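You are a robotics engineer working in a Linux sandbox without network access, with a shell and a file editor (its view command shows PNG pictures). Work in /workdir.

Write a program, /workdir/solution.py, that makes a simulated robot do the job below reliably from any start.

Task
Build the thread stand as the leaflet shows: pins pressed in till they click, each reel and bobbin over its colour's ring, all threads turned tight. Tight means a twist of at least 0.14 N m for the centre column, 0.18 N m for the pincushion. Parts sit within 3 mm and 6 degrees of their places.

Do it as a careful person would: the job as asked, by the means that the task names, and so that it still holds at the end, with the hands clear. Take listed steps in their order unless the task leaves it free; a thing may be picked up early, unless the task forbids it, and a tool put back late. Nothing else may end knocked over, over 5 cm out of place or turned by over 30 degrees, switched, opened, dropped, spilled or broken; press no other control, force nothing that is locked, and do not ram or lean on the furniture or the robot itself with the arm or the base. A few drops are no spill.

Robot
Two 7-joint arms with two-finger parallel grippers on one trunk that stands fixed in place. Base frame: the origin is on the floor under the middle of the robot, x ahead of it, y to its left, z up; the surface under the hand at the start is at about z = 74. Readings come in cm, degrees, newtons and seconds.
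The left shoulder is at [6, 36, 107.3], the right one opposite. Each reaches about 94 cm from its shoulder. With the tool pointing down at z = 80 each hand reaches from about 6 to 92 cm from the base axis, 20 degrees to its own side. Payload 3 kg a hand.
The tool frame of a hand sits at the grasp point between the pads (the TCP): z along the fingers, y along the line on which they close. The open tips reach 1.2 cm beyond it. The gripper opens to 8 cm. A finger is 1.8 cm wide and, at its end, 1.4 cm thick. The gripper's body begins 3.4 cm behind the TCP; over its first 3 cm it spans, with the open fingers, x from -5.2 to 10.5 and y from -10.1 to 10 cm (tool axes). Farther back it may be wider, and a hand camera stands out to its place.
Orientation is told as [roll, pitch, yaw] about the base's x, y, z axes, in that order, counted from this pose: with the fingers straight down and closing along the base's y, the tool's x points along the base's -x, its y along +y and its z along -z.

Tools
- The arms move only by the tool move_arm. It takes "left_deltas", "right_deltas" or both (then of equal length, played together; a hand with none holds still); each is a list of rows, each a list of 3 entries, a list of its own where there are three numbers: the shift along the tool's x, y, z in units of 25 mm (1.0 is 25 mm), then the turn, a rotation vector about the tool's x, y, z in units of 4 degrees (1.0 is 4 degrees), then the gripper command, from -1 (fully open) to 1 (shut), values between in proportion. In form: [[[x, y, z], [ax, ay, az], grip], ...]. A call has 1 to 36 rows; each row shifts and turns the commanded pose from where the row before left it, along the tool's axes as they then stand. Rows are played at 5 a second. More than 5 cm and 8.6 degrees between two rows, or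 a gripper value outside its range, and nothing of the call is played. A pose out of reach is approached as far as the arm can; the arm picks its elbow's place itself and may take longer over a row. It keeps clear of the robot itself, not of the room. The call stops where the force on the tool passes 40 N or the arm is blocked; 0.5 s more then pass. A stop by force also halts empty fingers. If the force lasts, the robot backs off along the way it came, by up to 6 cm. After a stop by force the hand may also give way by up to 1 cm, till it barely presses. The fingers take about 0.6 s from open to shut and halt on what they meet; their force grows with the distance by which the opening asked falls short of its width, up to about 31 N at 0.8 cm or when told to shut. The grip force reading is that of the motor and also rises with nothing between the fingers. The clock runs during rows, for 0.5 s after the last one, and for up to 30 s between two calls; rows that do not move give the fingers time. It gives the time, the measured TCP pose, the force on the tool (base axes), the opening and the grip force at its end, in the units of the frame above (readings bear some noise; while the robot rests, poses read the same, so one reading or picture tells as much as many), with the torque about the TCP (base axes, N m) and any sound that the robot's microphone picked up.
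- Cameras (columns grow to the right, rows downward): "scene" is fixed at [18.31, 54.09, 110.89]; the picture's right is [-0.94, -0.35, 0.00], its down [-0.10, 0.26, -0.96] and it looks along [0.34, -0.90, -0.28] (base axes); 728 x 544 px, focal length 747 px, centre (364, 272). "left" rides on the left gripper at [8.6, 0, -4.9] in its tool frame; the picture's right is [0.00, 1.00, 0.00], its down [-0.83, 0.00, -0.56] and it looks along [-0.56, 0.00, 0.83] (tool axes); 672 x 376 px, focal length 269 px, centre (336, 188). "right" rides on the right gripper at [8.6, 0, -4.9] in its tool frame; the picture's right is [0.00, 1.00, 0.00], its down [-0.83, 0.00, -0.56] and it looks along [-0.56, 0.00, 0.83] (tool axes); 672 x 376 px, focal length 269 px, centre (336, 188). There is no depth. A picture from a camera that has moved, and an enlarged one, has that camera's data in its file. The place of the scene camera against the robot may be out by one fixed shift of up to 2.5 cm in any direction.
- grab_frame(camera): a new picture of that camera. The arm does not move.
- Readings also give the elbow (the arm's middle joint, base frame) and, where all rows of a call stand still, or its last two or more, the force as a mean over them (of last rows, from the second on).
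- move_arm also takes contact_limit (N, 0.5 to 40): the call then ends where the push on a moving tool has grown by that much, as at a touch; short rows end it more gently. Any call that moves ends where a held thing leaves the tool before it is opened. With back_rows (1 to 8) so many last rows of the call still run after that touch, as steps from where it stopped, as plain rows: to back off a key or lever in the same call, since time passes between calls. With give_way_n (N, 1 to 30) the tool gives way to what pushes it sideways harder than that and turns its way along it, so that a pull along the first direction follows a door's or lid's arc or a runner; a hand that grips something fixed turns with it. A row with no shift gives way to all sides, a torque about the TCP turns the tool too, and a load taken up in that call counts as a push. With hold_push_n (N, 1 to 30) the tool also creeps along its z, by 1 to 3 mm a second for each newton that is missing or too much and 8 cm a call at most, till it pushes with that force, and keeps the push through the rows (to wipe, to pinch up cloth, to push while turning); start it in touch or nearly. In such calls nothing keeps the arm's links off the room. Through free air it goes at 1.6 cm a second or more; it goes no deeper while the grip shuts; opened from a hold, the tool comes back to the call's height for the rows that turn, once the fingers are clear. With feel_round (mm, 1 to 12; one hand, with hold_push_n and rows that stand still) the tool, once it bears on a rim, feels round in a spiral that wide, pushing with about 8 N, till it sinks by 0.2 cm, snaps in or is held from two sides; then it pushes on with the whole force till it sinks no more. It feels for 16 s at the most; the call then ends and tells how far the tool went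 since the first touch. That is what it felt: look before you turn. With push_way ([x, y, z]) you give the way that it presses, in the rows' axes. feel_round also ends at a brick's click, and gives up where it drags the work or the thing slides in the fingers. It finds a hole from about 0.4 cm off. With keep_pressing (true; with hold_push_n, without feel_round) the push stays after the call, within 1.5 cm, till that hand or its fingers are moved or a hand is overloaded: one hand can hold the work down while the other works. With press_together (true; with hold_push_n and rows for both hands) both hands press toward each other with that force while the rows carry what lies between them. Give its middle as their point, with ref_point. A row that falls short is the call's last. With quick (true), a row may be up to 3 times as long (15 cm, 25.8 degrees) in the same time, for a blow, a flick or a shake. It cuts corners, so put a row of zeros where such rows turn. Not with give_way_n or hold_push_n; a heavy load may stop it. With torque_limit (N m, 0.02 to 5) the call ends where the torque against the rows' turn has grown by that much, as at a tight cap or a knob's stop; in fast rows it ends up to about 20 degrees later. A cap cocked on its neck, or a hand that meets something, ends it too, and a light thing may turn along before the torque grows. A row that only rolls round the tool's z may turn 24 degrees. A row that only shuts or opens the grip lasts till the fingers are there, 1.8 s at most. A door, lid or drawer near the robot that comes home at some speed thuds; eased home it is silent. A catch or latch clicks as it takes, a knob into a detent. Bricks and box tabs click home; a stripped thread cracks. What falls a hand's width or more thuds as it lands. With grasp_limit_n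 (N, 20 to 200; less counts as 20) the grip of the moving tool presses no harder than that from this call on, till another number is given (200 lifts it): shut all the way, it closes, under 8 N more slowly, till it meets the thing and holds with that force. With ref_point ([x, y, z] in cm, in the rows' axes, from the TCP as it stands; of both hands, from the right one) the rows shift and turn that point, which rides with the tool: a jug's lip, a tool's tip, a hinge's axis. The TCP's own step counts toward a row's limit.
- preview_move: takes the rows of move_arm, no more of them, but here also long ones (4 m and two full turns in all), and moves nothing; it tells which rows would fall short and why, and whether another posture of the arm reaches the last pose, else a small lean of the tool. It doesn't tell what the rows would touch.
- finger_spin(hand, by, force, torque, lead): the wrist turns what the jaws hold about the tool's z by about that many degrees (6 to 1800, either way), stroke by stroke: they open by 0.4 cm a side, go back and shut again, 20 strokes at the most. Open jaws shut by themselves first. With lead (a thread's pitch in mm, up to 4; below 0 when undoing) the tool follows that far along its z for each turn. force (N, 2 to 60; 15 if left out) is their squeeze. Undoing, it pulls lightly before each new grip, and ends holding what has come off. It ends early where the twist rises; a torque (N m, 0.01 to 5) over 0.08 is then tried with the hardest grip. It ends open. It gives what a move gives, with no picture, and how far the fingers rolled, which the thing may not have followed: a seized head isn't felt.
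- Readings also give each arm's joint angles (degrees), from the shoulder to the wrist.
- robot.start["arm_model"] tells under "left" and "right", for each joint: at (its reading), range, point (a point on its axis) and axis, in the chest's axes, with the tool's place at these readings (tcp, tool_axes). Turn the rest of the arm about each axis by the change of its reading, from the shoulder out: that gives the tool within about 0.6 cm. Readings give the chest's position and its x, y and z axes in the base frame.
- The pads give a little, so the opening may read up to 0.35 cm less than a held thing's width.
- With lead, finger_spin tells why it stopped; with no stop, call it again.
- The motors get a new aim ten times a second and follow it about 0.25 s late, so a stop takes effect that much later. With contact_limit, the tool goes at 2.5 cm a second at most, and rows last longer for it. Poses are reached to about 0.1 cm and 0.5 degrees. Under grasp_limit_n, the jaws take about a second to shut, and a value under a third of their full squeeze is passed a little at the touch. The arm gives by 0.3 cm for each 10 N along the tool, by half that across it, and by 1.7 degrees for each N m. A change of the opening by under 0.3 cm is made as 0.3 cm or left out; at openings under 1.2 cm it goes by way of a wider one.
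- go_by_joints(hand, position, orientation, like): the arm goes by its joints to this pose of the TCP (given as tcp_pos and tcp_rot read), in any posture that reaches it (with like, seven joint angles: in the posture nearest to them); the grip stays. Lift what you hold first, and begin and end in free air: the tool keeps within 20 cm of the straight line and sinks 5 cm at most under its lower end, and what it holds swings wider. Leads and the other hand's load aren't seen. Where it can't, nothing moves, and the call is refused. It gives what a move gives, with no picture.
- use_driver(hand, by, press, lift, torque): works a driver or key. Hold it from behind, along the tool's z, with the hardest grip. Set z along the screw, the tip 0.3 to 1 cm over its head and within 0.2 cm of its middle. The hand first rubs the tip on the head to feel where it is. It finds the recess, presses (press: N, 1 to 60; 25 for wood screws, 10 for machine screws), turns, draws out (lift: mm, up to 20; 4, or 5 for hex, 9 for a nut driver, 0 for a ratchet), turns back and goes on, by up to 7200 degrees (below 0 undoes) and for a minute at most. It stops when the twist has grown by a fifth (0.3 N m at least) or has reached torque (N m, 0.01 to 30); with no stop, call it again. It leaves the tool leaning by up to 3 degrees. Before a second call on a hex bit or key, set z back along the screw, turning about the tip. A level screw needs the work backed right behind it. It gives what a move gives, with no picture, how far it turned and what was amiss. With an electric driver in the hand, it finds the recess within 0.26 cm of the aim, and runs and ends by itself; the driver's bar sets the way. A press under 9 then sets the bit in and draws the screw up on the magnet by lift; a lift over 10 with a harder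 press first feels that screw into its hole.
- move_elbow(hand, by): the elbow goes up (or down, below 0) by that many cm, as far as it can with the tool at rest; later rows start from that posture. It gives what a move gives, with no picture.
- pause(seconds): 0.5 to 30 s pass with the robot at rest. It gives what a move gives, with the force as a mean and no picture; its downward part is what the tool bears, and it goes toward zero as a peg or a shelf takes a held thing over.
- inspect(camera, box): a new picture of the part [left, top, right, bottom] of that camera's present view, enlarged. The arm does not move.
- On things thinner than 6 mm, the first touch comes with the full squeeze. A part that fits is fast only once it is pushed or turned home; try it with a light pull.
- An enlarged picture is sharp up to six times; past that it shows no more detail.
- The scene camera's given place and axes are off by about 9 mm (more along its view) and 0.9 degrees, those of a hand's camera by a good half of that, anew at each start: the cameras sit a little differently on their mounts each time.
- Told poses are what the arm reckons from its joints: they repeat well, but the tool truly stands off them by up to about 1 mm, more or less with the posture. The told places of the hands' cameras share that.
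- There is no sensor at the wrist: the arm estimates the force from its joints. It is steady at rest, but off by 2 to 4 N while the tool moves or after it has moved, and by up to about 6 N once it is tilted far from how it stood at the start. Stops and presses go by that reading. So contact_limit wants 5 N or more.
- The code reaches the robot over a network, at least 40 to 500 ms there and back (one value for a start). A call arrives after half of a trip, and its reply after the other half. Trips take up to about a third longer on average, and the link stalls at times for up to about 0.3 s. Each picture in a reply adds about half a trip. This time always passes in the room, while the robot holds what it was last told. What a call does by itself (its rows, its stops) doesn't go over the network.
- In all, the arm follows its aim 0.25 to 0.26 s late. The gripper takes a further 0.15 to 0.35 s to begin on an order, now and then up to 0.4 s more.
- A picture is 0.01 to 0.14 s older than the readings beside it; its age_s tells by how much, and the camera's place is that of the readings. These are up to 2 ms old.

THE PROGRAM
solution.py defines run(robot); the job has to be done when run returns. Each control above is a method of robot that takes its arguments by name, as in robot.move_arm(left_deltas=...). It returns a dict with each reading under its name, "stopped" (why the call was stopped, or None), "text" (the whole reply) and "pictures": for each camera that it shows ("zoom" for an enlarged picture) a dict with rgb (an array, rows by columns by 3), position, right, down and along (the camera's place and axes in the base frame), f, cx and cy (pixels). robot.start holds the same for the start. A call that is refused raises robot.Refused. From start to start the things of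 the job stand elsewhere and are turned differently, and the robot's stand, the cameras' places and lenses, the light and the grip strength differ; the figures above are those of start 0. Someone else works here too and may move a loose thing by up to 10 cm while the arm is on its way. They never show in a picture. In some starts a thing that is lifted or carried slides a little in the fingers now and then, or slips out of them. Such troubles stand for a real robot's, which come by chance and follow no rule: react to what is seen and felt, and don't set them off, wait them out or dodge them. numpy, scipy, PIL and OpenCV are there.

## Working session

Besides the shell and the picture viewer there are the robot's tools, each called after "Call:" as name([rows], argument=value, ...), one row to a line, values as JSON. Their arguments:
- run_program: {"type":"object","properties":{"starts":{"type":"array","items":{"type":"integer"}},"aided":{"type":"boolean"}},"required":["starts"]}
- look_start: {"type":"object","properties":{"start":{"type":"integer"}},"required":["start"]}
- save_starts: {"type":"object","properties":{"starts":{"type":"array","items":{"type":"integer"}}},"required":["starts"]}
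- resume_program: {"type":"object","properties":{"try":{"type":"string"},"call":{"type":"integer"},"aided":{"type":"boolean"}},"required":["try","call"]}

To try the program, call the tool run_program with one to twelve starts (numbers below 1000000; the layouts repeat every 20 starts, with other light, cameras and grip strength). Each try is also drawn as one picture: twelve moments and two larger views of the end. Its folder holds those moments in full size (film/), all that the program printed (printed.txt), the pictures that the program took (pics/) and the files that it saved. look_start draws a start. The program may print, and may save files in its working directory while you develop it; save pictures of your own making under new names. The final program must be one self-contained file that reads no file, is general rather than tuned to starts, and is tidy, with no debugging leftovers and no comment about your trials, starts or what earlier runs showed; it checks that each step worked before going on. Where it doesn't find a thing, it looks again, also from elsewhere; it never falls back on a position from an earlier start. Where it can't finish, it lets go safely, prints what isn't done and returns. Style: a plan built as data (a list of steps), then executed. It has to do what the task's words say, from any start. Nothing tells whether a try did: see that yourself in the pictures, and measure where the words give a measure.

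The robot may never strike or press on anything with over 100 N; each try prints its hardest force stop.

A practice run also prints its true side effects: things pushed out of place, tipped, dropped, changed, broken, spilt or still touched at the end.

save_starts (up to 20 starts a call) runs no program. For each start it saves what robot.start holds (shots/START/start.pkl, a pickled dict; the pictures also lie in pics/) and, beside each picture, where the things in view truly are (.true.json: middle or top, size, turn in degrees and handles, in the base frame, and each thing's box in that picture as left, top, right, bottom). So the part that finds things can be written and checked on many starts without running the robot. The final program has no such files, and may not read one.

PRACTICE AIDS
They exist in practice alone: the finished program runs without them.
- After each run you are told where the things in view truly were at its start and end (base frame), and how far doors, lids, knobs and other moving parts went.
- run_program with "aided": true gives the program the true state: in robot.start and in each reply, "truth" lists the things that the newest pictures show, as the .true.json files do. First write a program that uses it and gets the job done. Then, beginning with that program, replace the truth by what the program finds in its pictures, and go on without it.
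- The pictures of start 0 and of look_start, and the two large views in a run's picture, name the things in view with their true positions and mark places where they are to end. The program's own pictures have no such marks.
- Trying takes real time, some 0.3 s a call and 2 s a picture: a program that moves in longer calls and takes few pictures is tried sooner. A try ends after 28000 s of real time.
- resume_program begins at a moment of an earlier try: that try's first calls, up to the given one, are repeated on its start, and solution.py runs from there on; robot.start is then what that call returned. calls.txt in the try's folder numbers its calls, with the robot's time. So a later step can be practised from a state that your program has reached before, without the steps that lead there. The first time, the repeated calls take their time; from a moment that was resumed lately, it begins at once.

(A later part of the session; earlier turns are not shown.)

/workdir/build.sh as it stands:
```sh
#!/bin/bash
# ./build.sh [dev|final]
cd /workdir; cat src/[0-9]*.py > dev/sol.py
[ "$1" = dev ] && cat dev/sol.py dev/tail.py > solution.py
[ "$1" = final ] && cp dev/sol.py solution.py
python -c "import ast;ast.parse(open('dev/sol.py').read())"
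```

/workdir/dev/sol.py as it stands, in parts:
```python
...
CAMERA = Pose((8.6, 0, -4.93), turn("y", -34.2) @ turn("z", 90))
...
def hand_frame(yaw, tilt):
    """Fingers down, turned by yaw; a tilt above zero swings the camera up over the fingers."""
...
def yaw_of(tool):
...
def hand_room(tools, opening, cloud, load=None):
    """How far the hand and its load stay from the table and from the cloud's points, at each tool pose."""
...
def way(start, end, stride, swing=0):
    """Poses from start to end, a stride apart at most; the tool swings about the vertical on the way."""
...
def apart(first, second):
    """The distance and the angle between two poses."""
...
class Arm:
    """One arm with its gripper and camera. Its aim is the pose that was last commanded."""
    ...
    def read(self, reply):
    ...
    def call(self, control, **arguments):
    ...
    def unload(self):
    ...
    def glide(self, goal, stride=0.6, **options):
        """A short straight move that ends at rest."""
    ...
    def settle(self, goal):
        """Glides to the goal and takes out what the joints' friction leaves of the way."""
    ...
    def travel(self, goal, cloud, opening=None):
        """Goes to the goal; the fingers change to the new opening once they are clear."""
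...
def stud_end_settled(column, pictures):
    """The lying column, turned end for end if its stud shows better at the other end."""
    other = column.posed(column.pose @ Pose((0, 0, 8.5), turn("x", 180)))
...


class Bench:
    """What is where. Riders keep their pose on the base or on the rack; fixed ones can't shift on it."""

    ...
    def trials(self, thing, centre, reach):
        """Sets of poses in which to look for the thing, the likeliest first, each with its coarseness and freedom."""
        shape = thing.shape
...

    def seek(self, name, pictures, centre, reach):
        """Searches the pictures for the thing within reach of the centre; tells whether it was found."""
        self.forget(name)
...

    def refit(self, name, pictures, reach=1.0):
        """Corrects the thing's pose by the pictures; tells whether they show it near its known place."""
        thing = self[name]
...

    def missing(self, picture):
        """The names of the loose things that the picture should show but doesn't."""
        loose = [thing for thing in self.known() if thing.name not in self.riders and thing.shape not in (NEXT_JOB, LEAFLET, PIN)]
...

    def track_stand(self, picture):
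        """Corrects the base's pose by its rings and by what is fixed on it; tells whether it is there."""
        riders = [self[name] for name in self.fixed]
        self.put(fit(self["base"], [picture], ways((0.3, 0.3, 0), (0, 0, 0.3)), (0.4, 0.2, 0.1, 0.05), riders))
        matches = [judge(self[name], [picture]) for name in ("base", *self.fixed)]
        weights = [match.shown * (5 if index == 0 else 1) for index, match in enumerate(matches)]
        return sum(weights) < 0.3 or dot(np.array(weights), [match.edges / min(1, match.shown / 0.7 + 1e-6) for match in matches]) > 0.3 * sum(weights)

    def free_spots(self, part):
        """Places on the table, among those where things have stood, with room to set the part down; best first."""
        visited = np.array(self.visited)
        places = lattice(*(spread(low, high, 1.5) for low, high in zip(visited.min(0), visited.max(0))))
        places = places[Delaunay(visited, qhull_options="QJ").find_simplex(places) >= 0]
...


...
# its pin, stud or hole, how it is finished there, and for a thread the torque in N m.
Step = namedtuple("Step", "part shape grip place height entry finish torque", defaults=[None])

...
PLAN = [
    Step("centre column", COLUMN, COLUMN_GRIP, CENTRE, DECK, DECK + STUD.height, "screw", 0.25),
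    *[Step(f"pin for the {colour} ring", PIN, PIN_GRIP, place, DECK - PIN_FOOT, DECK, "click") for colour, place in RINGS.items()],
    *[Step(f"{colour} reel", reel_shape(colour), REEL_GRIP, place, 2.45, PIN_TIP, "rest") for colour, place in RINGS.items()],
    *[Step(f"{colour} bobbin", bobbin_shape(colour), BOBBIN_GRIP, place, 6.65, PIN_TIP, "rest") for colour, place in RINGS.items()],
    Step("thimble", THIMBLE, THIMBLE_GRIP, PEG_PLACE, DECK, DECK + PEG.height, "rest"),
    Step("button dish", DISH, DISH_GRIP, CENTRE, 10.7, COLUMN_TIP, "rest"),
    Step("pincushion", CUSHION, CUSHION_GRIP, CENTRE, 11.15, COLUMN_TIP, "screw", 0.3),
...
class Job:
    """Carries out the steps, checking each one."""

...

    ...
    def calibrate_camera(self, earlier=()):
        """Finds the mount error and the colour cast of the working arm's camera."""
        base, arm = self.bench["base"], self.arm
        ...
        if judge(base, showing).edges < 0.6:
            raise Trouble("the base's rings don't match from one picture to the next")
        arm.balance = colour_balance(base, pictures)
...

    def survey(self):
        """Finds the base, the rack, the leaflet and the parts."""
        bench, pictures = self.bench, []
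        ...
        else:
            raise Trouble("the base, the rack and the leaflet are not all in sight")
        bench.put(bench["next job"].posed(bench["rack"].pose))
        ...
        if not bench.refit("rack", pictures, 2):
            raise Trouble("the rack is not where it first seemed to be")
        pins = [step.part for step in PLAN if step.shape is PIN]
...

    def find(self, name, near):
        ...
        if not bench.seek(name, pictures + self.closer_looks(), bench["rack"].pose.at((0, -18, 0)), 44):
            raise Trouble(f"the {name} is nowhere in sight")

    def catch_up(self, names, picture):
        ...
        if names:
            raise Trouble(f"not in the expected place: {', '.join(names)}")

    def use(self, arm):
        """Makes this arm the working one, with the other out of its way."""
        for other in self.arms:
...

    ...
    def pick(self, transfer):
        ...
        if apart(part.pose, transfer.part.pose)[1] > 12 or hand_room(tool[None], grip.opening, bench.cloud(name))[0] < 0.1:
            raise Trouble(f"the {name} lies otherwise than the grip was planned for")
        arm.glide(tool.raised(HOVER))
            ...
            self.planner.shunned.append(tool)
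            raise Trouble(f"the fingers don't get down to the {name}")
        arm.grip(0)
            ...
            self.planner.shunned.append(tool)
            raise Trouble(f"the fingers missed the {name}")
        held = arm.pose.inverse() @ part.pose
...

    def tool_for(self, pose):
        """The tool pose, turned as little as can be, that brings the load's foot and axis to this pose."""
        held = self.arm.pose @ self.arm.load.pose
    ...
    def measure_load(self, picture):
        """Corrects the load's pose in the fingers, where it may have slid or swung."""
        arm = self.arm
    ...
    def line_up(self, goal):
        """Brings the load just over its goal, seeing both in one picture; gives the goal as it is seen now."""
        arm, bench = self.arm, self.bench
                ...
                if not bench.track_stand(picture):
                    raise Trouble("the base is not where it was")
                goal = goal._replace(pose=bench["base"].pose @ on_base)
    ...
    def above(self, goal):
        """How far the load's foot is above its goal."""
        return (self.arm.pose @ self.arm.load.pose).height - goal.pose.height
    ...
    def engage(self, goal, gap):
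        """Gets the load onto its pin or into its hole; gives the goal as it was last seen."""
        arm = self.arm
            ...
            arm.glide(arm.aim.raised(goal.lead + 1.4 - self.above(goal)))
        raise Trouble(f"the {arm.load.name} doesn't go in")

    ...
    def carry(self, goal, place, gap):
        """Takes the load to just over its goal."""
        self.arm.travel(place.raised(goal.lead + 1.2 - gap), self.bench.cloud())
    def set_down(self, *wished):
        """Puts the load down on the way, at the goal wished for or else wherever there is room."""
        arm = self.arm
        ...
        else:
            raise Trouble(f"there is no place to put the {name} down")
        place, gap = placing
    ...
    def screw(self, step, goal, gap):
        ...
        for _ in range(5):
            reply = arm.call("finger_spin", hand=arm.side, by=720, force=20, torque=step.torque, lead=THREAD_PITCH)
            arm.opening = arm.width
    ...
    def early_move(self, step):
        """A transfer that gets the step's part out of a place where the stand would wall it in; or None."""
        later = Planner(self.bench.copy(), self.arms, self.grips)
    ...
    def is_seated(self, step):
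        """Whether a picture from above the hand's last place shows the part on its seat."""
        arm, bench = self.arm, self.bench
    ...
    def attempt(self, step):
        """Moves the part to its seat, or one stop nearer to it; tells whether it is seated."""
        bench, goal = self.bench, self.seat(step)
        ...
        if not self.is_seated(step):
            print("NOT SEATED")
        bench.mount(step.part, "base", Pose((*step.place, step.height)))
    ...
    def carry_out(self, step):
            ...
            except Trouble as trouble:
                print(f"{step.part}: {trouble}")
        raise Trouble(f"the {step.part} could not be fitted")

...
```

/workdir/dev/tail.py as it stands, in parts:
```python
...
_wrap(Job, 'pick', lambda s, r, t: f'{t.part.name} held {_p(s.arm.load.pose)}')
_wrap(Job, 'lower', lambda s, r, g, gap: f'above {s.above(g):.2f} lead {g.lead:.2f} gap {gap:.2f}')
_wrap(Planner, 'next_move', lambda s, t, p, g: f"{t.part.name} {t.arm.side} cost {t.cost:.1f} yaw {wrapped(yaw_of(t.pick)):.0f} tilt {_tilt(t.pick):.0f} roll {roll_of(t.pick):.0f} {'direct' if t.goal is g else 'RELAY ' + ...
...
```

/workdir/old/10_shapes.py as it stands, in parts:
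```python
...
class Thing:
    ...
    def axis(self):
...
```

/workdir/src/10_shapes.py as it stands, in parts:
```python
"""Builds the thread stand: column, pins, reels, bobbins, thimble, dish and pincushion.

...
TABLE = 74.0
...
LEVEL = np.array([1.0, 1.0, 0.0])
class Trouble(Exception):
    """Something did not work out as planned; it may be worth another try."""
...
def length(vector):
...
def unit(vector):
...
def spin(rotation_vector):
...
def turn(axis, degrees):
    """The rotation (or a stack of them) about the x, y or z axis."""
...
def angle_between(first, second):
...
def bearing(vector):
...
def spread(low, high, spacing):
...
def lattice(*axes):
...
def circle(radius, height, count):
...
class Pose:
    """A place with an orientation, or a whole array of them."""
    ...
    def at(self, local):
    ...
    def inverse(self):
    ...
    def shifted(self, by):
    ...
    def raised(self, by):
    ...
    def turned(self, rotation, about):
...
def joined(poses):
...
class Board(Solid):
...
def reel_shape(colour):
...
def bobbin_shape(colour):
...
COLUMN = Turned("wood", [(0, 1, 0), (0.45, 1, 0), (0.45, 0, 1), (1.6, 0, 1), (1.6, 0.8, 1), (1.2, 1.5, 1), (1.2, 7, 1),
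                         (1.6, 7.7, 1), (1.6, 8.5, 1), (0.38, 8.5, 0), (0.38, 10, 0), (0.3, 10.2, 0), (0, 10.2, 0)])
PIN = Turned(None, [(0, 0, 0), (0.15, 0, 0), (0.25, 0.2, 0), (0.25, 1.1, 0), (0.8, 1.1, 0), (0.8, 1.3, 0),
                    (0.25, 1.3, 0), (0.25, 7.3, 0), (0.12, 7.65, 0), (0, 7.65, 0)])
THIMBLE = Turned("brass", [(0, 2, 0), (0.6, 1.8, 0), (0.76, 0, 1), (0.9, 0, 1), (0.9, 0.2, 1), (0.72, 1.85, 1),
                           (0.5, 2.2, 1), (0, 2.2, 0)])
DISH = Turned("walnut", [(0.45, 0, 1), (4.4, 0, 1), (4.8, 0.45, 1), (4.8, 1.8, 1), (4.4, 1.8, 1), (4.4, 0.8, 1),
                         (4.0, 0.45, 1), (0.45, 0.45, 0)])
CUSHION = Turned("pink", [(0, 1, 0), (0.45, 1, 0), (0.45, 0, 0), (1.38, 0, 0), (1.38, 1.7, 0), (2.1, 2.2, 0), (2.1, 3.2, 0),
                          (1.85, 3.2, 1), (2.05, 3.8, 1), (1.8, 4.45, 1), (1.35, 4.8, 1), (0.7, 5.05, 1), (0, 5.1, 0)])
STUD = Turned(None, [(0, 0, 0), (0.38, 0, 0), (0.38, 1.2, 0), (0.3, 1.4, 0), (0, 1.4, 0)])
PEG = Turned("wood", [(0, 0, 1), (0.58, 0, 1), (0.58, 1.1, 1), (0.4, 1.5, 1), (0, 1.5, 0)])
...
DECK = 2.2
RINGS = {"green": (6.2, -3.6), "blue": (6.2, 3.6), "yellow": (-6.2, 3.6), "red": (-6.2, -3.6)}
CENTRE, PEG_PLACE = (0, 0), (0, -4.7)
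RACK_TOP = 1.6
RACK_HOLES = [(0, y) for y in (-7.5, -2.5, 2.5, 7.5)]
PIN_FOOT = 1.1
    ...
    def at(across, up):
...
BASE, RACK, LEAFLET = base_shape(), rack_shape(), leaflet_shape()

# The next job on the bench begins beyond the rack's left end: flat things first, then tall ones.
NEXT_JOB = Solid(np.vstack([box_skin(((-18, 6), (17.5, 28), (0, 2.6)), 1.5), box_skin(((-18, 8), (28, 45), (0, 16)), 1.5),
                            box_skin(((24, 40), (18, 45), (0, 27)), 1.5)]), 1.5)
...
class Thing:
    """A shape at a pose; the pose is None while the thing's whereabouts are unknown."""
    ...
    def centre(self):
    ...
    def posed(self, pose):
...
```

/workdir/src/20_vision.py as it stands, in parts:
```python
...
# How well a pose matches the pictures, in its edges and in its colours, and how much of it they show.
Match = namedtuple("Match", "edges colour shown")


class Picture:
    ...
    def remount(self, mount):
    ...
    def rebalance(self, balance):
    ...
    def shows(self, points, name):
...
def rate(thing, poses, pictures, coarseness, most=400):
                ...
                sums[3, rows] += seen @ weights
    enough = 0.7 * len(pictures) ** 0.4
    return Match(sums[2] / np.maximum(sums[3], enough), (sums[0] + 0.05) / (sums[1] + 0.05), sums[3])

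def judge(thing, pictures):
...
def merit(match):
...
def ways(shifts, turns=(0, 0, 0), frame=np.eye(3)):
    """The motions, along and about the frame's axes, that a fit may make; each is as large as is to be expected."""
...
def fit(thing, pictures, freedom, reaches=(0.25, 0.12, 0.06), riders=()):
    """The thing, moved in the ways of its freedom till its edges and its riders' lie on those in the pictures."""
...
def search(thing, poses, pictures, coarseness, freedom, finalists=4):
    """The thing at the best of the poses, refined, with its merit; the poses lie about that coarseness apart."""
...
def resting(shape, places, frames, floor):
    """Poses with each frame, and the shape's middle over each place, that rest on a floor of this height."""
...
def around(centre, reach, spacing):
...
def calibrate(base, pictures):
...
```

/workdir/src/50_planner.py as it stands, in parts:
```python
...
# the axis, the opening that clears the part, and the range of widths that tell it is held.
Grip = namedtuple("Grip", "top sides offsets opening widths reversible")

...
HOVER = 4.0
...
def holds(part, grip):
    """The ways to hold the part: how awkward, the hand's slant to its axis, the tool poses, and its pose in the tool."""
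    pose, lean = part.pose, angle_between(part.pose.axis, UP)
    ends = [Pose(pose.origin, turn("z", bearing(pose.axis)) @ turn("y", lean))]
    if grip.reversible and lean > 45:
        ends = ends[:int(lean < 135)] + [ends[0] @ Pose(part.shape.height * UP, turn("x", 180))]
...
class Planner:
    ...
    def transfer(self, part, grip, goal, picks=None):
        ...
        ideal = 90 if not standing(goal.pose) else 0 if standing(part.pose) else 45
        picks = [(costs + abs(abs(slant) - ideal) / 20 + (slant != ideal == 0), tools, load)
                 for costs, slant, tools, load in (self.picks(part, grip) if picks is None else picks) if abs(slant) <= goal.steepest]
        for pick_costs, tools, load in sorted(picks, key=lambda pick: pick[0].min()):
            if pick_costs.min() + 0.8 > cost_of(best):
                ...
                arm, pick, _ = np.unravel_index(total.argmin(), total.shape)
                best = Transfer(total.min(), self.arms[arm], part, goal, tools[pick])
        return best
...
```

```bash
cd /workdir && cat > src/40_bench.py <<'EOF'
# ---------------------------------------------------------------- the bench

SLIDE, SLIDE_AND_TURN = ways((0.5, 0.5, 0)), ways((0.5, 0.5, 0), (0, 0, 5))
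FOUND, GONE = 0.42, 0.22


def standing(pose):
    return pose.axis[2] > 0.95


def stances(shape):
    """The frames in which a turned shape can rest, the likeliest first: standing, lying and on its head."""
    slant = {PIN: 95.5, THIMBLE: 95, CUSHION: 77}.get(shape, 90)
    lying = turn("z", np.arange(0, 180 if shape.reversible else 360, 12 if shape.size > 2 else 20)) @ turn("y", slant)
    upright_frame, inverted = np.eye(3), turn("y", 180)
    special = {COLUMN: [lying, upright_frame], PIN: [lying, turn("z", np.arange(0, 360, 12)) @ turn("y", 60)],
               DISH: [upright_frame, inverted]}
    return special.get(shape, [upright_frame, lying] + [inverted] * (not shape.reversible))


def stud_end_settled(column, pictures):
    """The lying column, turned end for end if its stud shows better at the other end."""
    other = column.posed(column.pose @ Pose((0, 0, 8.5), turn("x", 180)))
    here, there = (judge(Thing(column.name, STUD, one.pose @ Pose((0, 0, 8.8))), pictures).edges for one in (column, other))
    return other if there > max(here + 0.1, 0.15) else column


class Bench:
    """What is where. Riders keep their pose on the base or on the rack; fixed ones can't shift on it."""

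    def __init__(self, parts):
        fittings = [Thing("base", BASE), Thing("rack", RACK), Thing("leaflet", LEAFLET), Thing("stud", STUD),
                    Thing("peg", PEG), Thing("next job", NEXT_JOB)]
        self.things = {thing.name: thing for thing in fittings + parts}
        self.riders = {"stud": ("base", Pose((*CENTRE, DECK))), "peg": ("base", Pose((*PEG_PLACE, DECK)))}
        self.fixed = {"stud", "peg"}
        self.last_seen, self.visited = {}, []

    def __getitem__(self, name):
        return self.things[name]

    def put(self, thing):
        self.things[thing.name] = thing
        for name, (carrier, pose) in self.riders.items():
            if carrier == thing.name:
                self.things[name] = self[name].posed(thing.pose and thing.pose @ pose)
        if thing.pose is not None:
            self.last_seen[thing.name] = thing.centre
            if isinstance(thing.shape, Turned) and thing.centre[2] < TABLE + 5:
                self.visited.append(thing.centre[:2])

    def mount(self, name, carrier, pose):
        self.riders[name] = carrier, pose
        self.put(self[carrier])
        self.last_seen[name] = self[name].centre

    def forget(self, name):
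        self.riders.pop(name, None)
        self.put(self[name].posed(None))

    def known(self):
        return [thing for thing in self.things.values() if thing.pose is not None]

    def lost(self):
        return [name for name, thing in self.things.items() if thing.pose is None and name not in self.riders]

    def loose(self):
        return [thing for thing in self.known() if isinstance(thing.shape, Turned) and thing.name not in self.riders]

    def copy(self):
        twin = Bench([])
        twin.things, twin.riders, twin.visited = dict(self.things), dict(self.riders), list(self.visited)
        return twin

    def cloud(self, *without):
        return np.vstack([np.zeros((1, 3))] + [thing.skin for thing in self.known() if thing.name not in without])

    def cover(self, pictures, *extra):
        for picture in pictures:
            picture.cover([*(thing for thing in self.known() if thing.shape is not NEXT_JOB), *extra])

    def over_deck(self, points):
        return (np.abs(self["base"].pose.inverse().at(points)[..., :2]) < (9.5, 6.6)).all(-1)

    def free_holes(self, carrier, places, height):
        poses = [self[carrier].pose @ Pose((*place, height - PIN_FOOT)) for place in places]
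        pins = [thing.pose.origin for thing in self.known() if thing.shape is PIN]
        return [pose for pose in poses if all(length((pose.origin - pin) * LEVEL) > 1 for pin in pins)]

    def perches(self, shape):
        """The poses in which the shape may stick in a hole, or hang on a pin, a stud or the peg."""
        if shape is PIN:
            holes = self.free_holes("rack", RACK_HOLES, RACK_TOP) + self.free_holes("base", RINGS.values(), DECK)
            return [hole.raised(np.array([0, 0.3, 0.6])) for hole in holes]
        spindles = [thing for thing in self.known() if thing.name in self.riders and thing.shape in (PIN, STUD, PEG, COLUMN)]
        return [thing.pose.raised(spread(PIN_FOOT * (thing.shape is PIN), thing.shape.height, 0.3)) for thing in spindles]

    def trials(self, thing, centre, reach):
        """Sets of poses in which to look for the thing, the likeliest first, each with its coarseness and freedom."""
        shape = thing.shape
        if isinstance(shape, Board):
            yaws = {BASE: np.arange(0, 360, 7.5), RACK: np.arange(-90, 90, 6), LEAFLET: np.arange(-30, 31, 2.5)}[shape]
            coarseness = 1.0 if shape is LEAFLET else 0.75
            freedom = ways((1, 1, 0.02 if shape is RACK else 0.5), (0, 0, 5))
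            yield resting(shape, around(centre, reach, coarseness), turn("z", yaws), TABLE), coarseness, freedom
            return
        perches = [poses for poses in self.perches(shape) if length(poses.origin[0, :2] - centre[:2]) < reach]
        if perches and thing.name in self.last_seen:
            yield joined(perches), 0.3, ways((0.1, 0.1, 0.4), (2, 2, 0))
        coarseness = 0.3 if shape is PIN else float(np.clip(0.3 * shape.size, 0.35, 0.7))
        places, others = around(centre, reach, coarseness), cKDTree(self.cloud(thing.name))
        on_deck = self.over_deck(np.insert(places, 2, TABLE, 1))
        for frames in stances(shape):
            for floor, spots in ((TABLE, places[~on_deck]), (TABLE + DECK, places[on_deck])):
                poses = resting(shape, spots, frames, floor)
                gaps = others.query(poses.at(shape.middle), distance_upper_bound=3)[0]
                freedom = SLIDE if frames.ndim == 2 else ways((0.5, 0.5, 0.1), (2, 2, 5))
                yield poses[gaps > 0.3 * min(shape.radius, 1.5)], coarseness, freedom

    def seek(self, name, pictures, centre, reach):
        """Searches the pictures for the thing within reach of the centre; tells whether it was found."""
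        self.forget(name)
        self.cover(pictures)
        best, to_beat = None, FOUND
        for poses, coarseness, freedom in self.trials(self[name], centre, reach):
            found, score = search(self[name], poses, pictures, coarseness, freedom)
            if score > to_beat:
                best, to_beat = found, score + 0.05
            if to_beat > 0.65:
                break
        if best is None:
            return False
        if isinstance(best.shape, Board):
            best = best.posed(Pose(np.append(best.pose.origin[:2], TABLE), best.pose.frame))
        if best.shape is COLUMN and not standing(best.pose):
            best = stud_end_settled(best, pictures)
        self.put(best)
        return True

    def refit(self, name, pictures, reach=1.0):
        """Corrects the thing's pose by the pictures; tells whether they show it near its known place."""
        thing = self[name]
        lying = isinstance(thing.shape, Board) or abs(thing.pose.axis[2]) < 0.95
        shifts = Pose(np.insert(around(np.zeros(3), reach, 0.25), 2, 0, 1))
        turns = [thing.pose.turned(turn("z", angle), thing.centre) for angle in ((-6, -3, 0, 3, 6) if lying else (0,))]
        poses = joined(shifts @ pose for pose in turns)
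        found, score = search(thing, poses, pictures, 0.3, SLIDE_AND_TURN if lying else SLIDE, 2)
        if score < 0.75 * FOUND:
            return False
        self.put(stud_end_settled(found, pictures) if found.shape is COLUMN and lying else found)
        return True

    def missing(self, picture):
        """The names of the loose things that the picture should show but doesn't."""
        near = [thing for thing in [*self.loose(), self["rack"]] if length(thing.centre - picture.eye) < 32]
        matches = [(thing.name, judge(thing, [picture])) for thing in near]
        doubtful = [name for name, match in matches if match.shown > 0.75 and merit(match) < GONE]
        return [name for name in doubtful if not self.refit(name, [picture])]

    def track_stand(self, picture):
        """Corrects the base's pose by its rings and by what is fixed on it; tells whether it is there."""
        riders = [self[name] for name in sorted(self.fixed)]
        base = self["base"]
        self.put(fit(base, [picture], ways((0.3, 0.3, 0), (0, 0, 0.3)), (0.4, 0.2, 0.1, 0.05), riders))
        matches = [judge(self[name], [picture]) for name in ("base", *sorted(self.fixed))]
        edges, _, shown = np.array(matches).T * np.append(5, np.ones(len(riders)))
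        if shown.sum() > 0.5 and np.maximum(shown, 0.7 * np.append(5, np.ones(len(riders)))) @ np.array(matches)[:, 0] < 0.3 * shown.sum():
            self.put(base)
            return False
        return True

    def free_spots(self, part):
        """Places on the table, among those where things have stood, with room to set the part down; best first."""
        visited = np.array(self.visited)
        places = lattice(*(spread(low, high, 1.5) for low, high in zip(visited.min(0), visited.max(0))))
        places = places[Delaunay(visited, qhull_options="QJ").find_simplex(places) >= 0]
        cloud = self.cloud(part.name)
        room = cKDTree(cloud[:, :2]).query(places)[0] - part.shape.radius
        cost = length(places - part.centre[:2]) + length(places - self["base"].centre[:2]) - 5 * np.minimum(room, 6)
        spots = []
        for index in np.argsort(cost):
            if room[index] > 1.8 and all(length(places[index] - spot) > 7 for spot in spots):
                spots.append(places[index])
        return [np.append(spot, TABLE) for spot in spots[:8]]
EOF
python - <<'EOF'
def sub(path, old, new):
    s=open(path).read()
    assert s.count(old)==1, (path, old, s.count(old))
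    open(path,'w').write(s.replace(old,new))
P='/workdir/src/40_bench.py'
s=open(P).read()
a=s.index('    def track_stand'); b=s.index('    def free_spots')
s=s[:a]+'''    def track_stand(self, picture):
        """Corrects the base's pose by its rings and by what is fixed on it; tells whether it is there."""
        base, riders = self["base"], sorted(self.fixed)
        self.put(fit(base, [picture], ways((0.3, 0.3, 0), (0, 0, 0.3)), (0.4, 0.2, 0.1, 0.05), [self[name] for name in riders]))
        edges, _, shown = np.array([judge(self[name], [picture]) for name in ["base"] + riders]).T
        weights = np.append(5, np.ones(len(riders)))
        there = weights @ shown < 0.5 or weights @ (edges * np.maximum(shown, ENOUGH)) > 0.3 * weights @ shown
        if not there:
            self.put(base)
        return there

'''+s[b:]
open(P,'w').write(s)
sub('/workdir/src/20_vision.py','''    enough = 0.7 * len(pictures) ** 0.4
    return Match(sums[2] / np.maximum(sums[3], enough),''','''    return Match(sums[2] / np.maximum(sums[3], ENOUGH * len(pictures) ** 0.4),''')
sub('/workdir/src/20_vision.py','''Match = namedtuple("Match", "edges colour shown")
''','''# Edges count in full only where ENOUGH of them are shown.
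Match = namedtuple("Match", "edges colour shown")
ENOUGH = 0.7
''')
P='/workdir/src/50_planner.py'
sub(P,'"top sides offsets opening widths reversible"','"top sides offsets opening widths"')
sub(P,'''    """The ways to hold the part: how awkward, the hand's slant to its axis, the tool poses, and its pose in the tool."""''',
'''    """The ways to hold the part: how awkward, the hand's slant to its axis, the tool poses, and its pose in the tool."""''')
sub(P,'if grip.reversible and lean > 45','if part.shape.reversible and lean > 45')
sub(P,'''        picks = [(costs + abs(abs(slant) - ideal) / 20 + (slant != ideal == 0), tools, load)
                 for costs, slant, tools, load in (self.picks(part, grip) if picks is None else picks) if abs(slant) <= goal.steepest]
''','''        picks = self.picks(part, grip) if picks is None else picks
        picks = [(costs + abs(abs(slant) - ideal) / 20 + (slant != ideal == 0), tools, load)
                 for costs, slant, tools, load in picks if abs(slant) <= goal.steepest]
''')
sub(P,'best = Transfer(total.min(), self.arms[arm], part, goal, tools[pick])','best = Transfer(total.min(), self.arms[arm], part.posed(tools[pick] @ load), goal, tools[pick])')
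EOF
cat > src/60_job.py <<'EOF'


# ---------------------------------------------------------------- the job

# A part, how it is gripped, its seat on the base (place and height), the height at which it meets
# its pin, stud or hole, how it is finished there, and for a thread the torque in N m.
Step = namedtuple("Step", "part shape grip place height entry finish torque", defaults=[None])

COLUMN_GRIP = Grip(8.7, (5.8, 4.3, 2.8), (0,), 4.4, (1.9, 3.5))
PIN_GRIP = Grip(6.7, (4.5, 3.0, 6.0), (0,), 1.8, (0.2, 0.8))
REEL_GRIP = Grip(3.8, (3.2, 2.1), (0,), 4.4, (2.6, 3.5))
BOBBIN_GRIP = Grip(1.4, (1.2, 0.6), (0,), 3.3, (1.6, 2.4))
THIMBLE_GRIP = Grip(2.4, (1.9, 1.2), (0,), 2.9, (1.0, 2.0))
DISH_GRIP = Grip(2.05, (2.05,), (4.6, -4.6), 2.2, (0.2, 0.8))
CUSHION_GRIP = Grip(3.2, (3.0,), (0,), 5.4, (2.4, 4.5))
PIN_TIP, COLUMN_TIP = DECK - PIN_FOOT + PIN.height, DECK + COLUMN.height

PLAN = [
    Step("centre column", COLUMN, COLUMN_GRIP, CENTRE, DECK, DECK + STUD.height, "screw", 0.25),
    *[Step(f"pin for the {colour} ring", PIN, PIN_GRIP, place, DECK - PIN_FOOT, DECK, "click") for colour, place in RINGS.items()],
    *[Step(f"{colour} reel", reel_shape(colour), REEL_GRIP, place, 2.45, PIN_TIP, "rest") for colour, place in RINGS.items()],
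    *[Step(f"{colour} bobbin", bobbin_shape(colour), BOBBIN_GRIP, place, 6.65, PIN_TIP, "rest") for colour, place in RINGS.items()],
    Step("thimble", THIMBLE, THIMBLE_GRIP, PEG_PLACE, DECK, DECK + PEG.height, "rest"),
    Step("button dish", DISH, DISH_GRIP, CENTRE, 10.7, COLUMN_TIP, "rest"),
    Step("pincushion", CUSHION, CUSHION_GRIP, CENTRE, 11.15, COLUMN_TIP, "screw", 0.3),
]

# For each way of finishing: the gaps that the part may drop, and the most that the hand may slant.
FINISHES = {"rest": ((0.1, 0.5, 0.9), 65), "click": ((0,), 12), "screw": ((0,), 0)}
# Looks over the bench before anything is known, as TCP place, yaw and tilt.
FIRST_LOOKS = [((41, -36, 107), 0, 0), ((41, -4, 107), 0, 0), ((48, -22, 107), 0, 15), ((44, -48, 107), 25, -5)]
# Closer looks, as a place on the table seen from the rack, distance and tilt.
CLOSER_LOOKS = [((-11, y), 27, 30) for y in (5, -18, -41)] + [((7, y), 30, 15) for y in (-41, -18, 5)]
# Steps aside, along and across the hand, with which a part that stops at the mouth feels for its way in.
HOPS = [(0.2, 0), (-0.2, 0), (0, 0.2), (0, -0.2), (0.42, 0), (-0.42, 0)]
THREAD_PITCH = 1.25
ATTEMPTS = 10


class Job:
    """Carries out the steps, checking each one."""

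    def __init__(self, robot):
        self.arms = [Arm(robot, "right"), Arm(robot, "left")]
        self.arm = self.arms[0]
        self.bench = Bench([Thing(step.part, step.shape) for step in PLAN])
        self.grips = {step.part: step.grip for step in PLAN}
        self.planner = Planner(self.bench, self.arms, self.grips)

    # ------------------------------------------------------------ looking

    def look(self, points=None):
        picture = self.arm.picture(points)
        self.bench.cover([picture], *([self.arm.held()] if self.arm.load else []))
        return picture

    def look_at(self, target, distance, yaw, tilt, points=None):
        self.arm.travel(self.planner.viewpoint(self.arm, target, distance, yaw, tilt), self.bench.cloud())
        return self.look(points)

    def closer_looks(self, yaw=0):
        rack = self.bench["rack"].pose
        return [self.look_at(rack.at((*place, 0)), distance, yaw, tilt) for place, distance, tilt in CLOSER_LOOKS]

    def calibrate_camera(self, earlier=()):
        """Finds the mount error and the colour cast of the working arm's camera."""
        base, arm = self.bench["base"], self.arm
        heading = bearing(base.centre - arm.shoulder)
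        pictures = [*earlier] + [self.look_at(base.centre, distance, heading + yaw, tilt, base.skin)
                                 for distance, yaw, tilt in ((20, -75, -5), (27, 0, 15), (20, 75, -5))]
        self.bench.cover(pictures)
        showing = [picture for picture in pictures if picture.shows(base.skin, "base").mean() > 0.5]
        arm.mount, base = calibrate(base, showing)
        if judge(base, showing).edges < 0.6:
            raise Trouble("the base's rings don't match from one picture to the next")
        arm.balance = colour_balance(base, pictures)
        for picture in pictures:
            picture.remount(arm.mount)
            picture.rebalance(arm.balance)
        self.bench.put(base)
        return pictures

    def survey(self):
        """Finds the base, the rack, the leaflet and the parts."""
        bench, pictures = self.bench, []
        for arm in self.arms:
            arm.glide(arm.aim.raised(max(0, 106 - arm.aim.height)), 3)
        self.use(self.arms[0])
        for place, yaw, tilt in FIRST_LOOKS:
            self.arm.travel(Pose(place, hand_frame(yaw, tilt)), bench.cloud(), 0)
            pictures.append(self.look())
            if (len(pictures) > 1 and bench.seek("base", pictures, np.array([58, -22]), 36)
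                    and bench.seek("rack", pictures, bench["base"].centre, 40)
                    and bench.seek("leaflet", pictures, bench["rack"].pose.at((25, -22, 0)), 22)):
                break
        else:
            raise Trouble("the base, the rack and the leaflet are not all in sight")
        bench.put(bench["next job"].posed(bench["rack"].pose))
        pictures = self.calibrate_camera(pictures + self.closer_looks())
        bench.refit("leaflet", pictures, 2)
        if not bench.refit("rack", pictures, 2):
            raise Trouble("the rack is not where it first seemed to be")
        pins = [step.part for step in PLAN if step.shape is PIN]
        for name, hole in zip(pins, RACK_HOLES):
            bench.mount(name, "rack", Pose((*hole, RACK_TOP - PIN_FOOT)))
        self.seek_everywhere(pictures)
        self.use(self.arms[1])
        self.calibrate_camera()

    def seek_everywhere(self, pictures):
        for name in sorted(self.bench.lost(), key=lambda name: -self.bench[name].shape.size):
            self.bench.seek(name, pictures, self.bench["rack"].pose.at((0, -18, 0)), 44)

    def seek_near(self, name):
        """Looks for a thing round its last place, from more and more sides."""
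        bench, pictures = self.bench, []
        target = np.append(bench.last_seen[name][:2], TABLE)
        heading = bearing(target - self.arm.shoulder)
        for distance, yaw, tilt in ((28, 0, 20), (28, 70, 5), (28, -70, 5)):
            pictures.append(self.look_at(target, distance, heading + yaw, tilt))
            if len(pictures) > 1 and bench.seek(name, pictures, target, 15):
                return

    def find_lost(self, needed):
        """Looks for all things whose places are not known; the needed one and the large ones have to turn up."""
        bench = self.bench
        for name in bench.lost():
            if name in bench.last_seen:
                self.seek_near(name)
        for yaw in (35, -35):
            if bench.lost() and not {"base", "rack"} & {*bench.lost()}:
                self.use(self.arms[0])
                self.seek_everywhere(self.closer_looks(yaw))
        for name in {needed, "base", "rack"} & {*bench.lost()}:
            raise Trouble(f"the {name} is nowhere in sight")

    def catch_up(self, names, picture):
        """Searches the picture for the things that have left their places, and says so."""
        for name in names:
            self.bench.forget(name)
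        for name in names:
            self.bench.seek(name, [picture], self.bench.last_seen[name], 12)
        if names:
            raise Trouble(f"not in the expected place: {', '.join(names)}")

    def use(self, arm):
        """Makes this arm the working one, with the other out of its way."""
        for other in self.arms:
            if other is not arm and apart(other.pose, other.home)[0] > 5:
                other.travel(other.home, self.bench.cloud())
        self.arm = arm

    # ------------------------------------------------------------ handling

    def pick(self, transfer):
        self.use(transfer.arm)
        arm, bench, name, tool = self.arm, self.bench, transfer.part.name, transfer.pick
        grip = self.grips[name]
        arm.travel(tool.raised(HOVER), bench.cloud(), grip.opening)
        picture = self.look()
        carrier = bench.riders.pop(name, [None])[0]
        bench.put(transfer.part)
        if not bench.refit(name, [picture]):
            self.catch_up([carrier] * (carrier == "rack" and not bench.refit("rack", [picture])) + [name], picture)
        self.catch_up(bench.missing(picture), picture)
        part = bench[name]
        tool = part.pose @ transfer.part.pose.inverse() @ tool
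        if apart(part.pose, transfer.part.pose)[1] > 12 or hand_room(tool[None], grip.opening, bench.cloud(name))[0] < 0.1:
            raise Trouble(f"the {name} lies otherwise than the grip was planned for")
        arm.glide(tool.raised(HOVER))
        arm.glide(tool, contact_limit=10)
        if apart(arm.pose, tool)[0] > 0.4:
            self.planner.shunned.append(tool)
            raise Trouble(f"the fingers don't get down to the {name}")
        arm.grip(0)
        if not grip.widths[0] < arm.width < grip.widths[1]:
            arm.grip(grip.opening)
            self.planner.shunned.append(tool)
            raise Trouble(f"the fingers missed the {name}")
        held = arm.pose.inverse() @ part.pose
        arm.load = part.posed(held.shifted((0, (tool.inverse() @ part.pose).origin[1] - held.origin[1], 0)))
        bench.forget(name)

    def tool_for(self, pose):
        """The tool pose, turned as little as can be, that brings the load's foot and axis to this pose."""
        held = self.arm.held().pose
        rotation = spin(unit(np.cross(held.axis, pose.axis)) * angle_between(held.axis, pose.axis))
        return self.arm.pose.turned(rotation, held.origin).shifted(pose.origin - held.origin)

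    def measure_load(self, picture):
        """Corrects the load's pose in the fingers, where it may have slid or swung."""
        arm = self.arm
        tool, held = arm.pose, arm.held()
        steady = fit(held, [picture], ways((0.2, 0.2, 0), frame=tool.frame), (0.3, 0.15, 0.08, 0.05))
        slips = lattice(spread(-0.9, 0.9, 0.3), spread(-0.3, 1.5, 0.3), spread(-20, 20, 4))
        poses = tool @ Pose(np.insert(slips[:, :2], 1, 0, 1), turn("y", slips[:, 2])) @ arm.load.pose
        slid, score = search(held, poses, [picture], 0.3, ways((0.3, 0.2, 0.3), (0.3, 4, 0.3), tool.frame), 2)
        steady_score = merit(judge(steady, [picture]))
        print("   load", (tool.inverse() @ steady.pose).origin, steady_score, (tool.inverse() @ slid.pose).origin, (tool.inverse() @ slid.pose).axis, score)
        if max(score, steady_score) > GONE:
            margin = 0.12 if length(steady.centre - held.centre) < 0.25 else 0
            arm.load = held.posed(tool.inverse() @ (slid if score > steady_score + margin else steady).pose)

    def line_up(self, goal):
        """Brings the load just over its goal, seeing both in one picture; gives the goal as it is seen now."""
        arm, bench = self.arm, self.bench
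        on_base, mounted = bench["base"].pose.inverse() @ goal.pose, bench.over_deck(goal.pose.origin)
        for _ in range(4):
            picture = self.look(np.vstack([arm.held().skin, goal.pose.at(circle(3, goal.lead, 8))]))
            self.measure_load(picture)
            if mounted:
                if not bench.track_stand(picture):
                    bench.forget("base")
                    raise Trouble("the base is not where it was")
                goal = goal._replace(pose=bench["base"].pose @ on_base)
            tool = self.tool_for(goal.pose.raised(goal.lead + 0.5))
            shift, angle = length((tool.origin - arm.pose.origin) * LEVEL), apart(tool, arm.pose)[1]
            if shift < 0.35 and angle < 3:
                break
            arm.glide(self.tool_for(goal.pose.raised(goal.lead + 1.2)))
        arm.settle(tool)
        return goal

    def above(self, goal):
        """How far the load's foot is above its goal."""
        return self.arm.held().pose.height - goal.pose.height

    def lower(self, goal, gap):
        """Lowers the load till it touches something or is that gap above its goal; tells whether it is past the mouth."""
        self.arm.glide(self.arm.aim.raised(gap - self.above(goal)), 0.2, contact_limit=7)
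        return self.above(goal) < max(goal.lead - 0.35, gap + 0.25)

    def engage(self, goal, gap):
        """Gets the load onto its pin or into its hole; gives the goal as it was last seen."""
        arm = self.arm
        goal = self.line_up(goal)
        if self.lower(goal, gap):
            return goal
        # The touch tells the load's depth in the camera's line of sight, which the picture left open.
        error, sight = self.above(goal) - goal.lead, arm.load.centre - CAMERA.origin
        if 0.1 < error < 1.6:
            arm.load = arm.load.posed(arm.load.pose.shifted(-error * sight / (arm.pose.frame @ sight)[2]))
        arm.glide(arm.aim.raised(goal.lead + 1.2 - self.above(goal)))
        goal = self.line_up(goal)
        start, sides = arm.aim, turn("z", yaw_of(arm.aim))[:, :2]
        for hop in [(0, 0)] + HOPS:
            arm.glide(arm.aim.raised(start.height - arm.aim.height))
            arm.settle(start.shifted(sides @ hop))
            if self.lower(goal, gap):
                return goal
        arm.glide(arm.aim.raised(1.5))
        raise Trouble(f"the {arm.load.name} doesn't go in")

    def let_go(self):
        part = self.arm.unload()
        self.bench.put(part)
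        self.arm.grip(self.grips[part.name].opening)

    def carry(self, goal, place, gap):
        """Takes the load to just over its goal."""
        self.arm.travel(place.raised(goal.lead + 1.2 - gap), self.bench.cloud())

    def set_down(self, *wished):
        """Puts the load down on the way, at the goal wished for or else wherever there is room."""
        arm = self.arm
        name = arm.load.name
        for goal in chain(wished, *self.planner.stops(arm.held())):
            if placing := self.planner.placing(arm, goal):
                break
        else:
            raise Trouble(f"there is no place to put the {name} down")
        place, gap = placing
        self.carry(goal, place, gap)
        if standing(goal.pose):
            self.engage(goal, gap - 0.1)
        else:
            arm.glide(place, 0.2, contact_limit=7)
        self.let_go()
        if standing(goal.pose):
            self.bench.put(self.bench[name].posed(goal.pose))

    # ------------------------------------------------------------ finishing

    def rest(self, step, goal, gap):
        for _ in range(2):
            if self.above(goal) > gap + 0.25:
                self.lower(goal, gap)
        self.let_go()

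    def click(self, step, goal, gap):
        arm = self.arm
        if not any("snap" in arm.rest(8, hold_push_n=force)["text"] for force in (20, 25, 30)):
            arm.glide(arm.aim.raised(0.4 - self.above(goal)), 0.1)
            if not arm.glide(arm.aim.raised(1.6), 0.1, contact_limit=7)["stopped"]:
                raise Trouble(f"the {step.part} doesn't click")
        self.let_go()

    def screw(self, step, goal, gap):
        arm = self.arm
        self.bench.put(arm.unload().posed(goal.pose))
        for _ in range(5):
            reply = arm.call("finger_spin", hand=arm.side, by=720, force=20, torque=step.torque, lead=THREAD_PITCH)
            arm.opening = arm.width
            if reply["stopped"]:
                break
        arm.grip(step.grip.opening)

    def seat(self, step):
        return Goal(self.bench["base"].pose @ Pose((*step.place, step.height)), step.entry - step.height, *FINISHES[step.finish])

    def early_move(self, step):
        """A transfer that gets the step's part out of a place where the stand would wall it in; or None."""
        later = Planner(self.bench.copy(), self.arms, self.grips)
        for earlier in PLAN[:PLAN.index(step)]:
            later.bench.mount(earlier.part, "base", Pose((*earlier.place, earlier.height)))
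        part = self.bench[step.part]
        cost_now, cost_later = (min((pick[0].min() for pick in planner.picks(part, step.grip)), default=np.inf)
                                for planner in (self.planner, later))
        if cost_later > max(cost_now + 1, 3):
            return self.planner.relay(part, step.grip, later.onward(step.grip, self.seat(step)))

    def is_seated(self, step):
        """Whether a picture from above the hand's last place shows the part on its seat."""
        arm, bench = self.arm, self.bench
        goal = self.seat(step)
        bench.put(bench[step.part].posed(goal.pose))
        arm.glide(arm.aim.raised(3.5), 1)
        picture = self.look(np.vstack([bench[step.part].skin, goal.pose.at(circle(3, 0, 8))]))
        bench.track_stand(picture)
        part = bench[step.part].posed(self.seat(step).pose)
        seen = fit(part, [picture], ways((0.02, 0.02, 0.3)), (0.3, 0.15, 0.06))
        print("seated?", judge(seen, [picture]), seen.centre - part.centre)
        return merit(judge(seen, [picture])) > 0.3 and length(seen.centre - part.centre) < 0.3

    def attempt(self, step):
        """Moves the part to its seat, or one stop nearer to it; tells whether it is seated."""
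        bench = self.bench
        if not self.arm.load:
            self.find_lost(step.part)
            goal = self.seat(step)
            transfer = self.planner.next_move(bench[step.part], goal)
            self.pick(transfer)
            if transfer.goal is not goal:
                self.set_down(transfer.goal)
                return False
        if bench["base"].pose is None:
            self.seek_near("base")
        goal = self.seat(step)
        placing = self.arm.load.name == step.part and self.planner.placing(self.arm, goal)
        if not placing:
            self.set_down()
            return False
        place, gap = placing
        self.carry(goal, place, gap)
        goal = self.engage(goal, gap)
        getattr(self, step.finish)(step, goal, gap)
        if not self.is_seated(step):
            print("NOT SEATED")
        bench.mount(step.part, "base", Pose((*step.place, step.height)))
        if step.finish != "rest":
            bench.fixed.add(step.part)
        return True

    def carry_out(self, step):
        for _ in range(ATTEMPTS):
            try:
                if self.attempt(step):
                    return
            except Slipped as slip:
                print(slip)
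                self.bench.last_seen[slip.part.name] = slip.part.centre
            except Trouble as trouble:
                print(f"{step.part}: {trouble}")
        raise Trouble(f"the {step.part} could not be fitted")


def run(robot):
    job = Job(robot)
    job.survey()
    job.find_lost(PLAN[0].part)
    for step in PLAN:
        if job.bench[step.part] in job.bench.loose() and (transfer := job.early_move(step)):
            job.pick(transfer)
            job.set_down(transfer.goal)
    for step in PLAN:
        job.carry_out(step)
    job.arm.travel(job.arm.home, job.bench.cloud())
EOF
tail -c 200 src/50_planner.py | od -c | tail -3; ./build.sh dev && python -c "import solution"; python - <<'EOF'
import re
for f in ['10_shapes','20_vision','30_arm','40_bench','50_planner','60_job']:
    s=open(f'/workdir/src/{f}.py').read(); print(f, repr(s[:12]), repr(s[-12:]))
EOF
```

```text
0000260   n   o       p   l   a   c   e       t   o       l   o   o   k
0000300       f   r   o   m   "   )  \n
0000310
10_shapes '"""Builds th' 'ose=pose)\n\n\n'
20_vision '# ----------' '85, 1.18)\n\n\n'
30_arm '# ----------' 'f.width))\n\n\n'
40_bench '# ----------' ' spots[:8]]\n'
50_planner '# ----------' 'look from")\n'
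60_job '\n\n# --------' 'ch.cloud())\n'
```

```bash
cd /workdir && cat > build.sh <<'EOF'
#!/bin/bash
# ./build.sh [dev|final]
cd /workdir
python - <<'PY'
import glob, ast
s = "\n\n\n".join(open(f).read().strip("\n") for f in sorted(glob.glob("src/[0-9]*.py"))) + "\n"
ast.parse(s); open("dev/sol.py", "w").write(s)
PY
[ "$1" = dev ] && cat dev/sol.py dev/tail.py > solution.py
[ "$1" = final ] && cp dev/sol.py solution.py
exit 0
EOF
sed -i "s/_wrap(Job, 'lower', lambda s, r, g, gap: f'above/_wrap(Job, 'lower', lambda s, r, g, gap: f'{r} above/" dev/tail.py
./build.sh dev; python -c "import solution"
```

```text
(no output)
```

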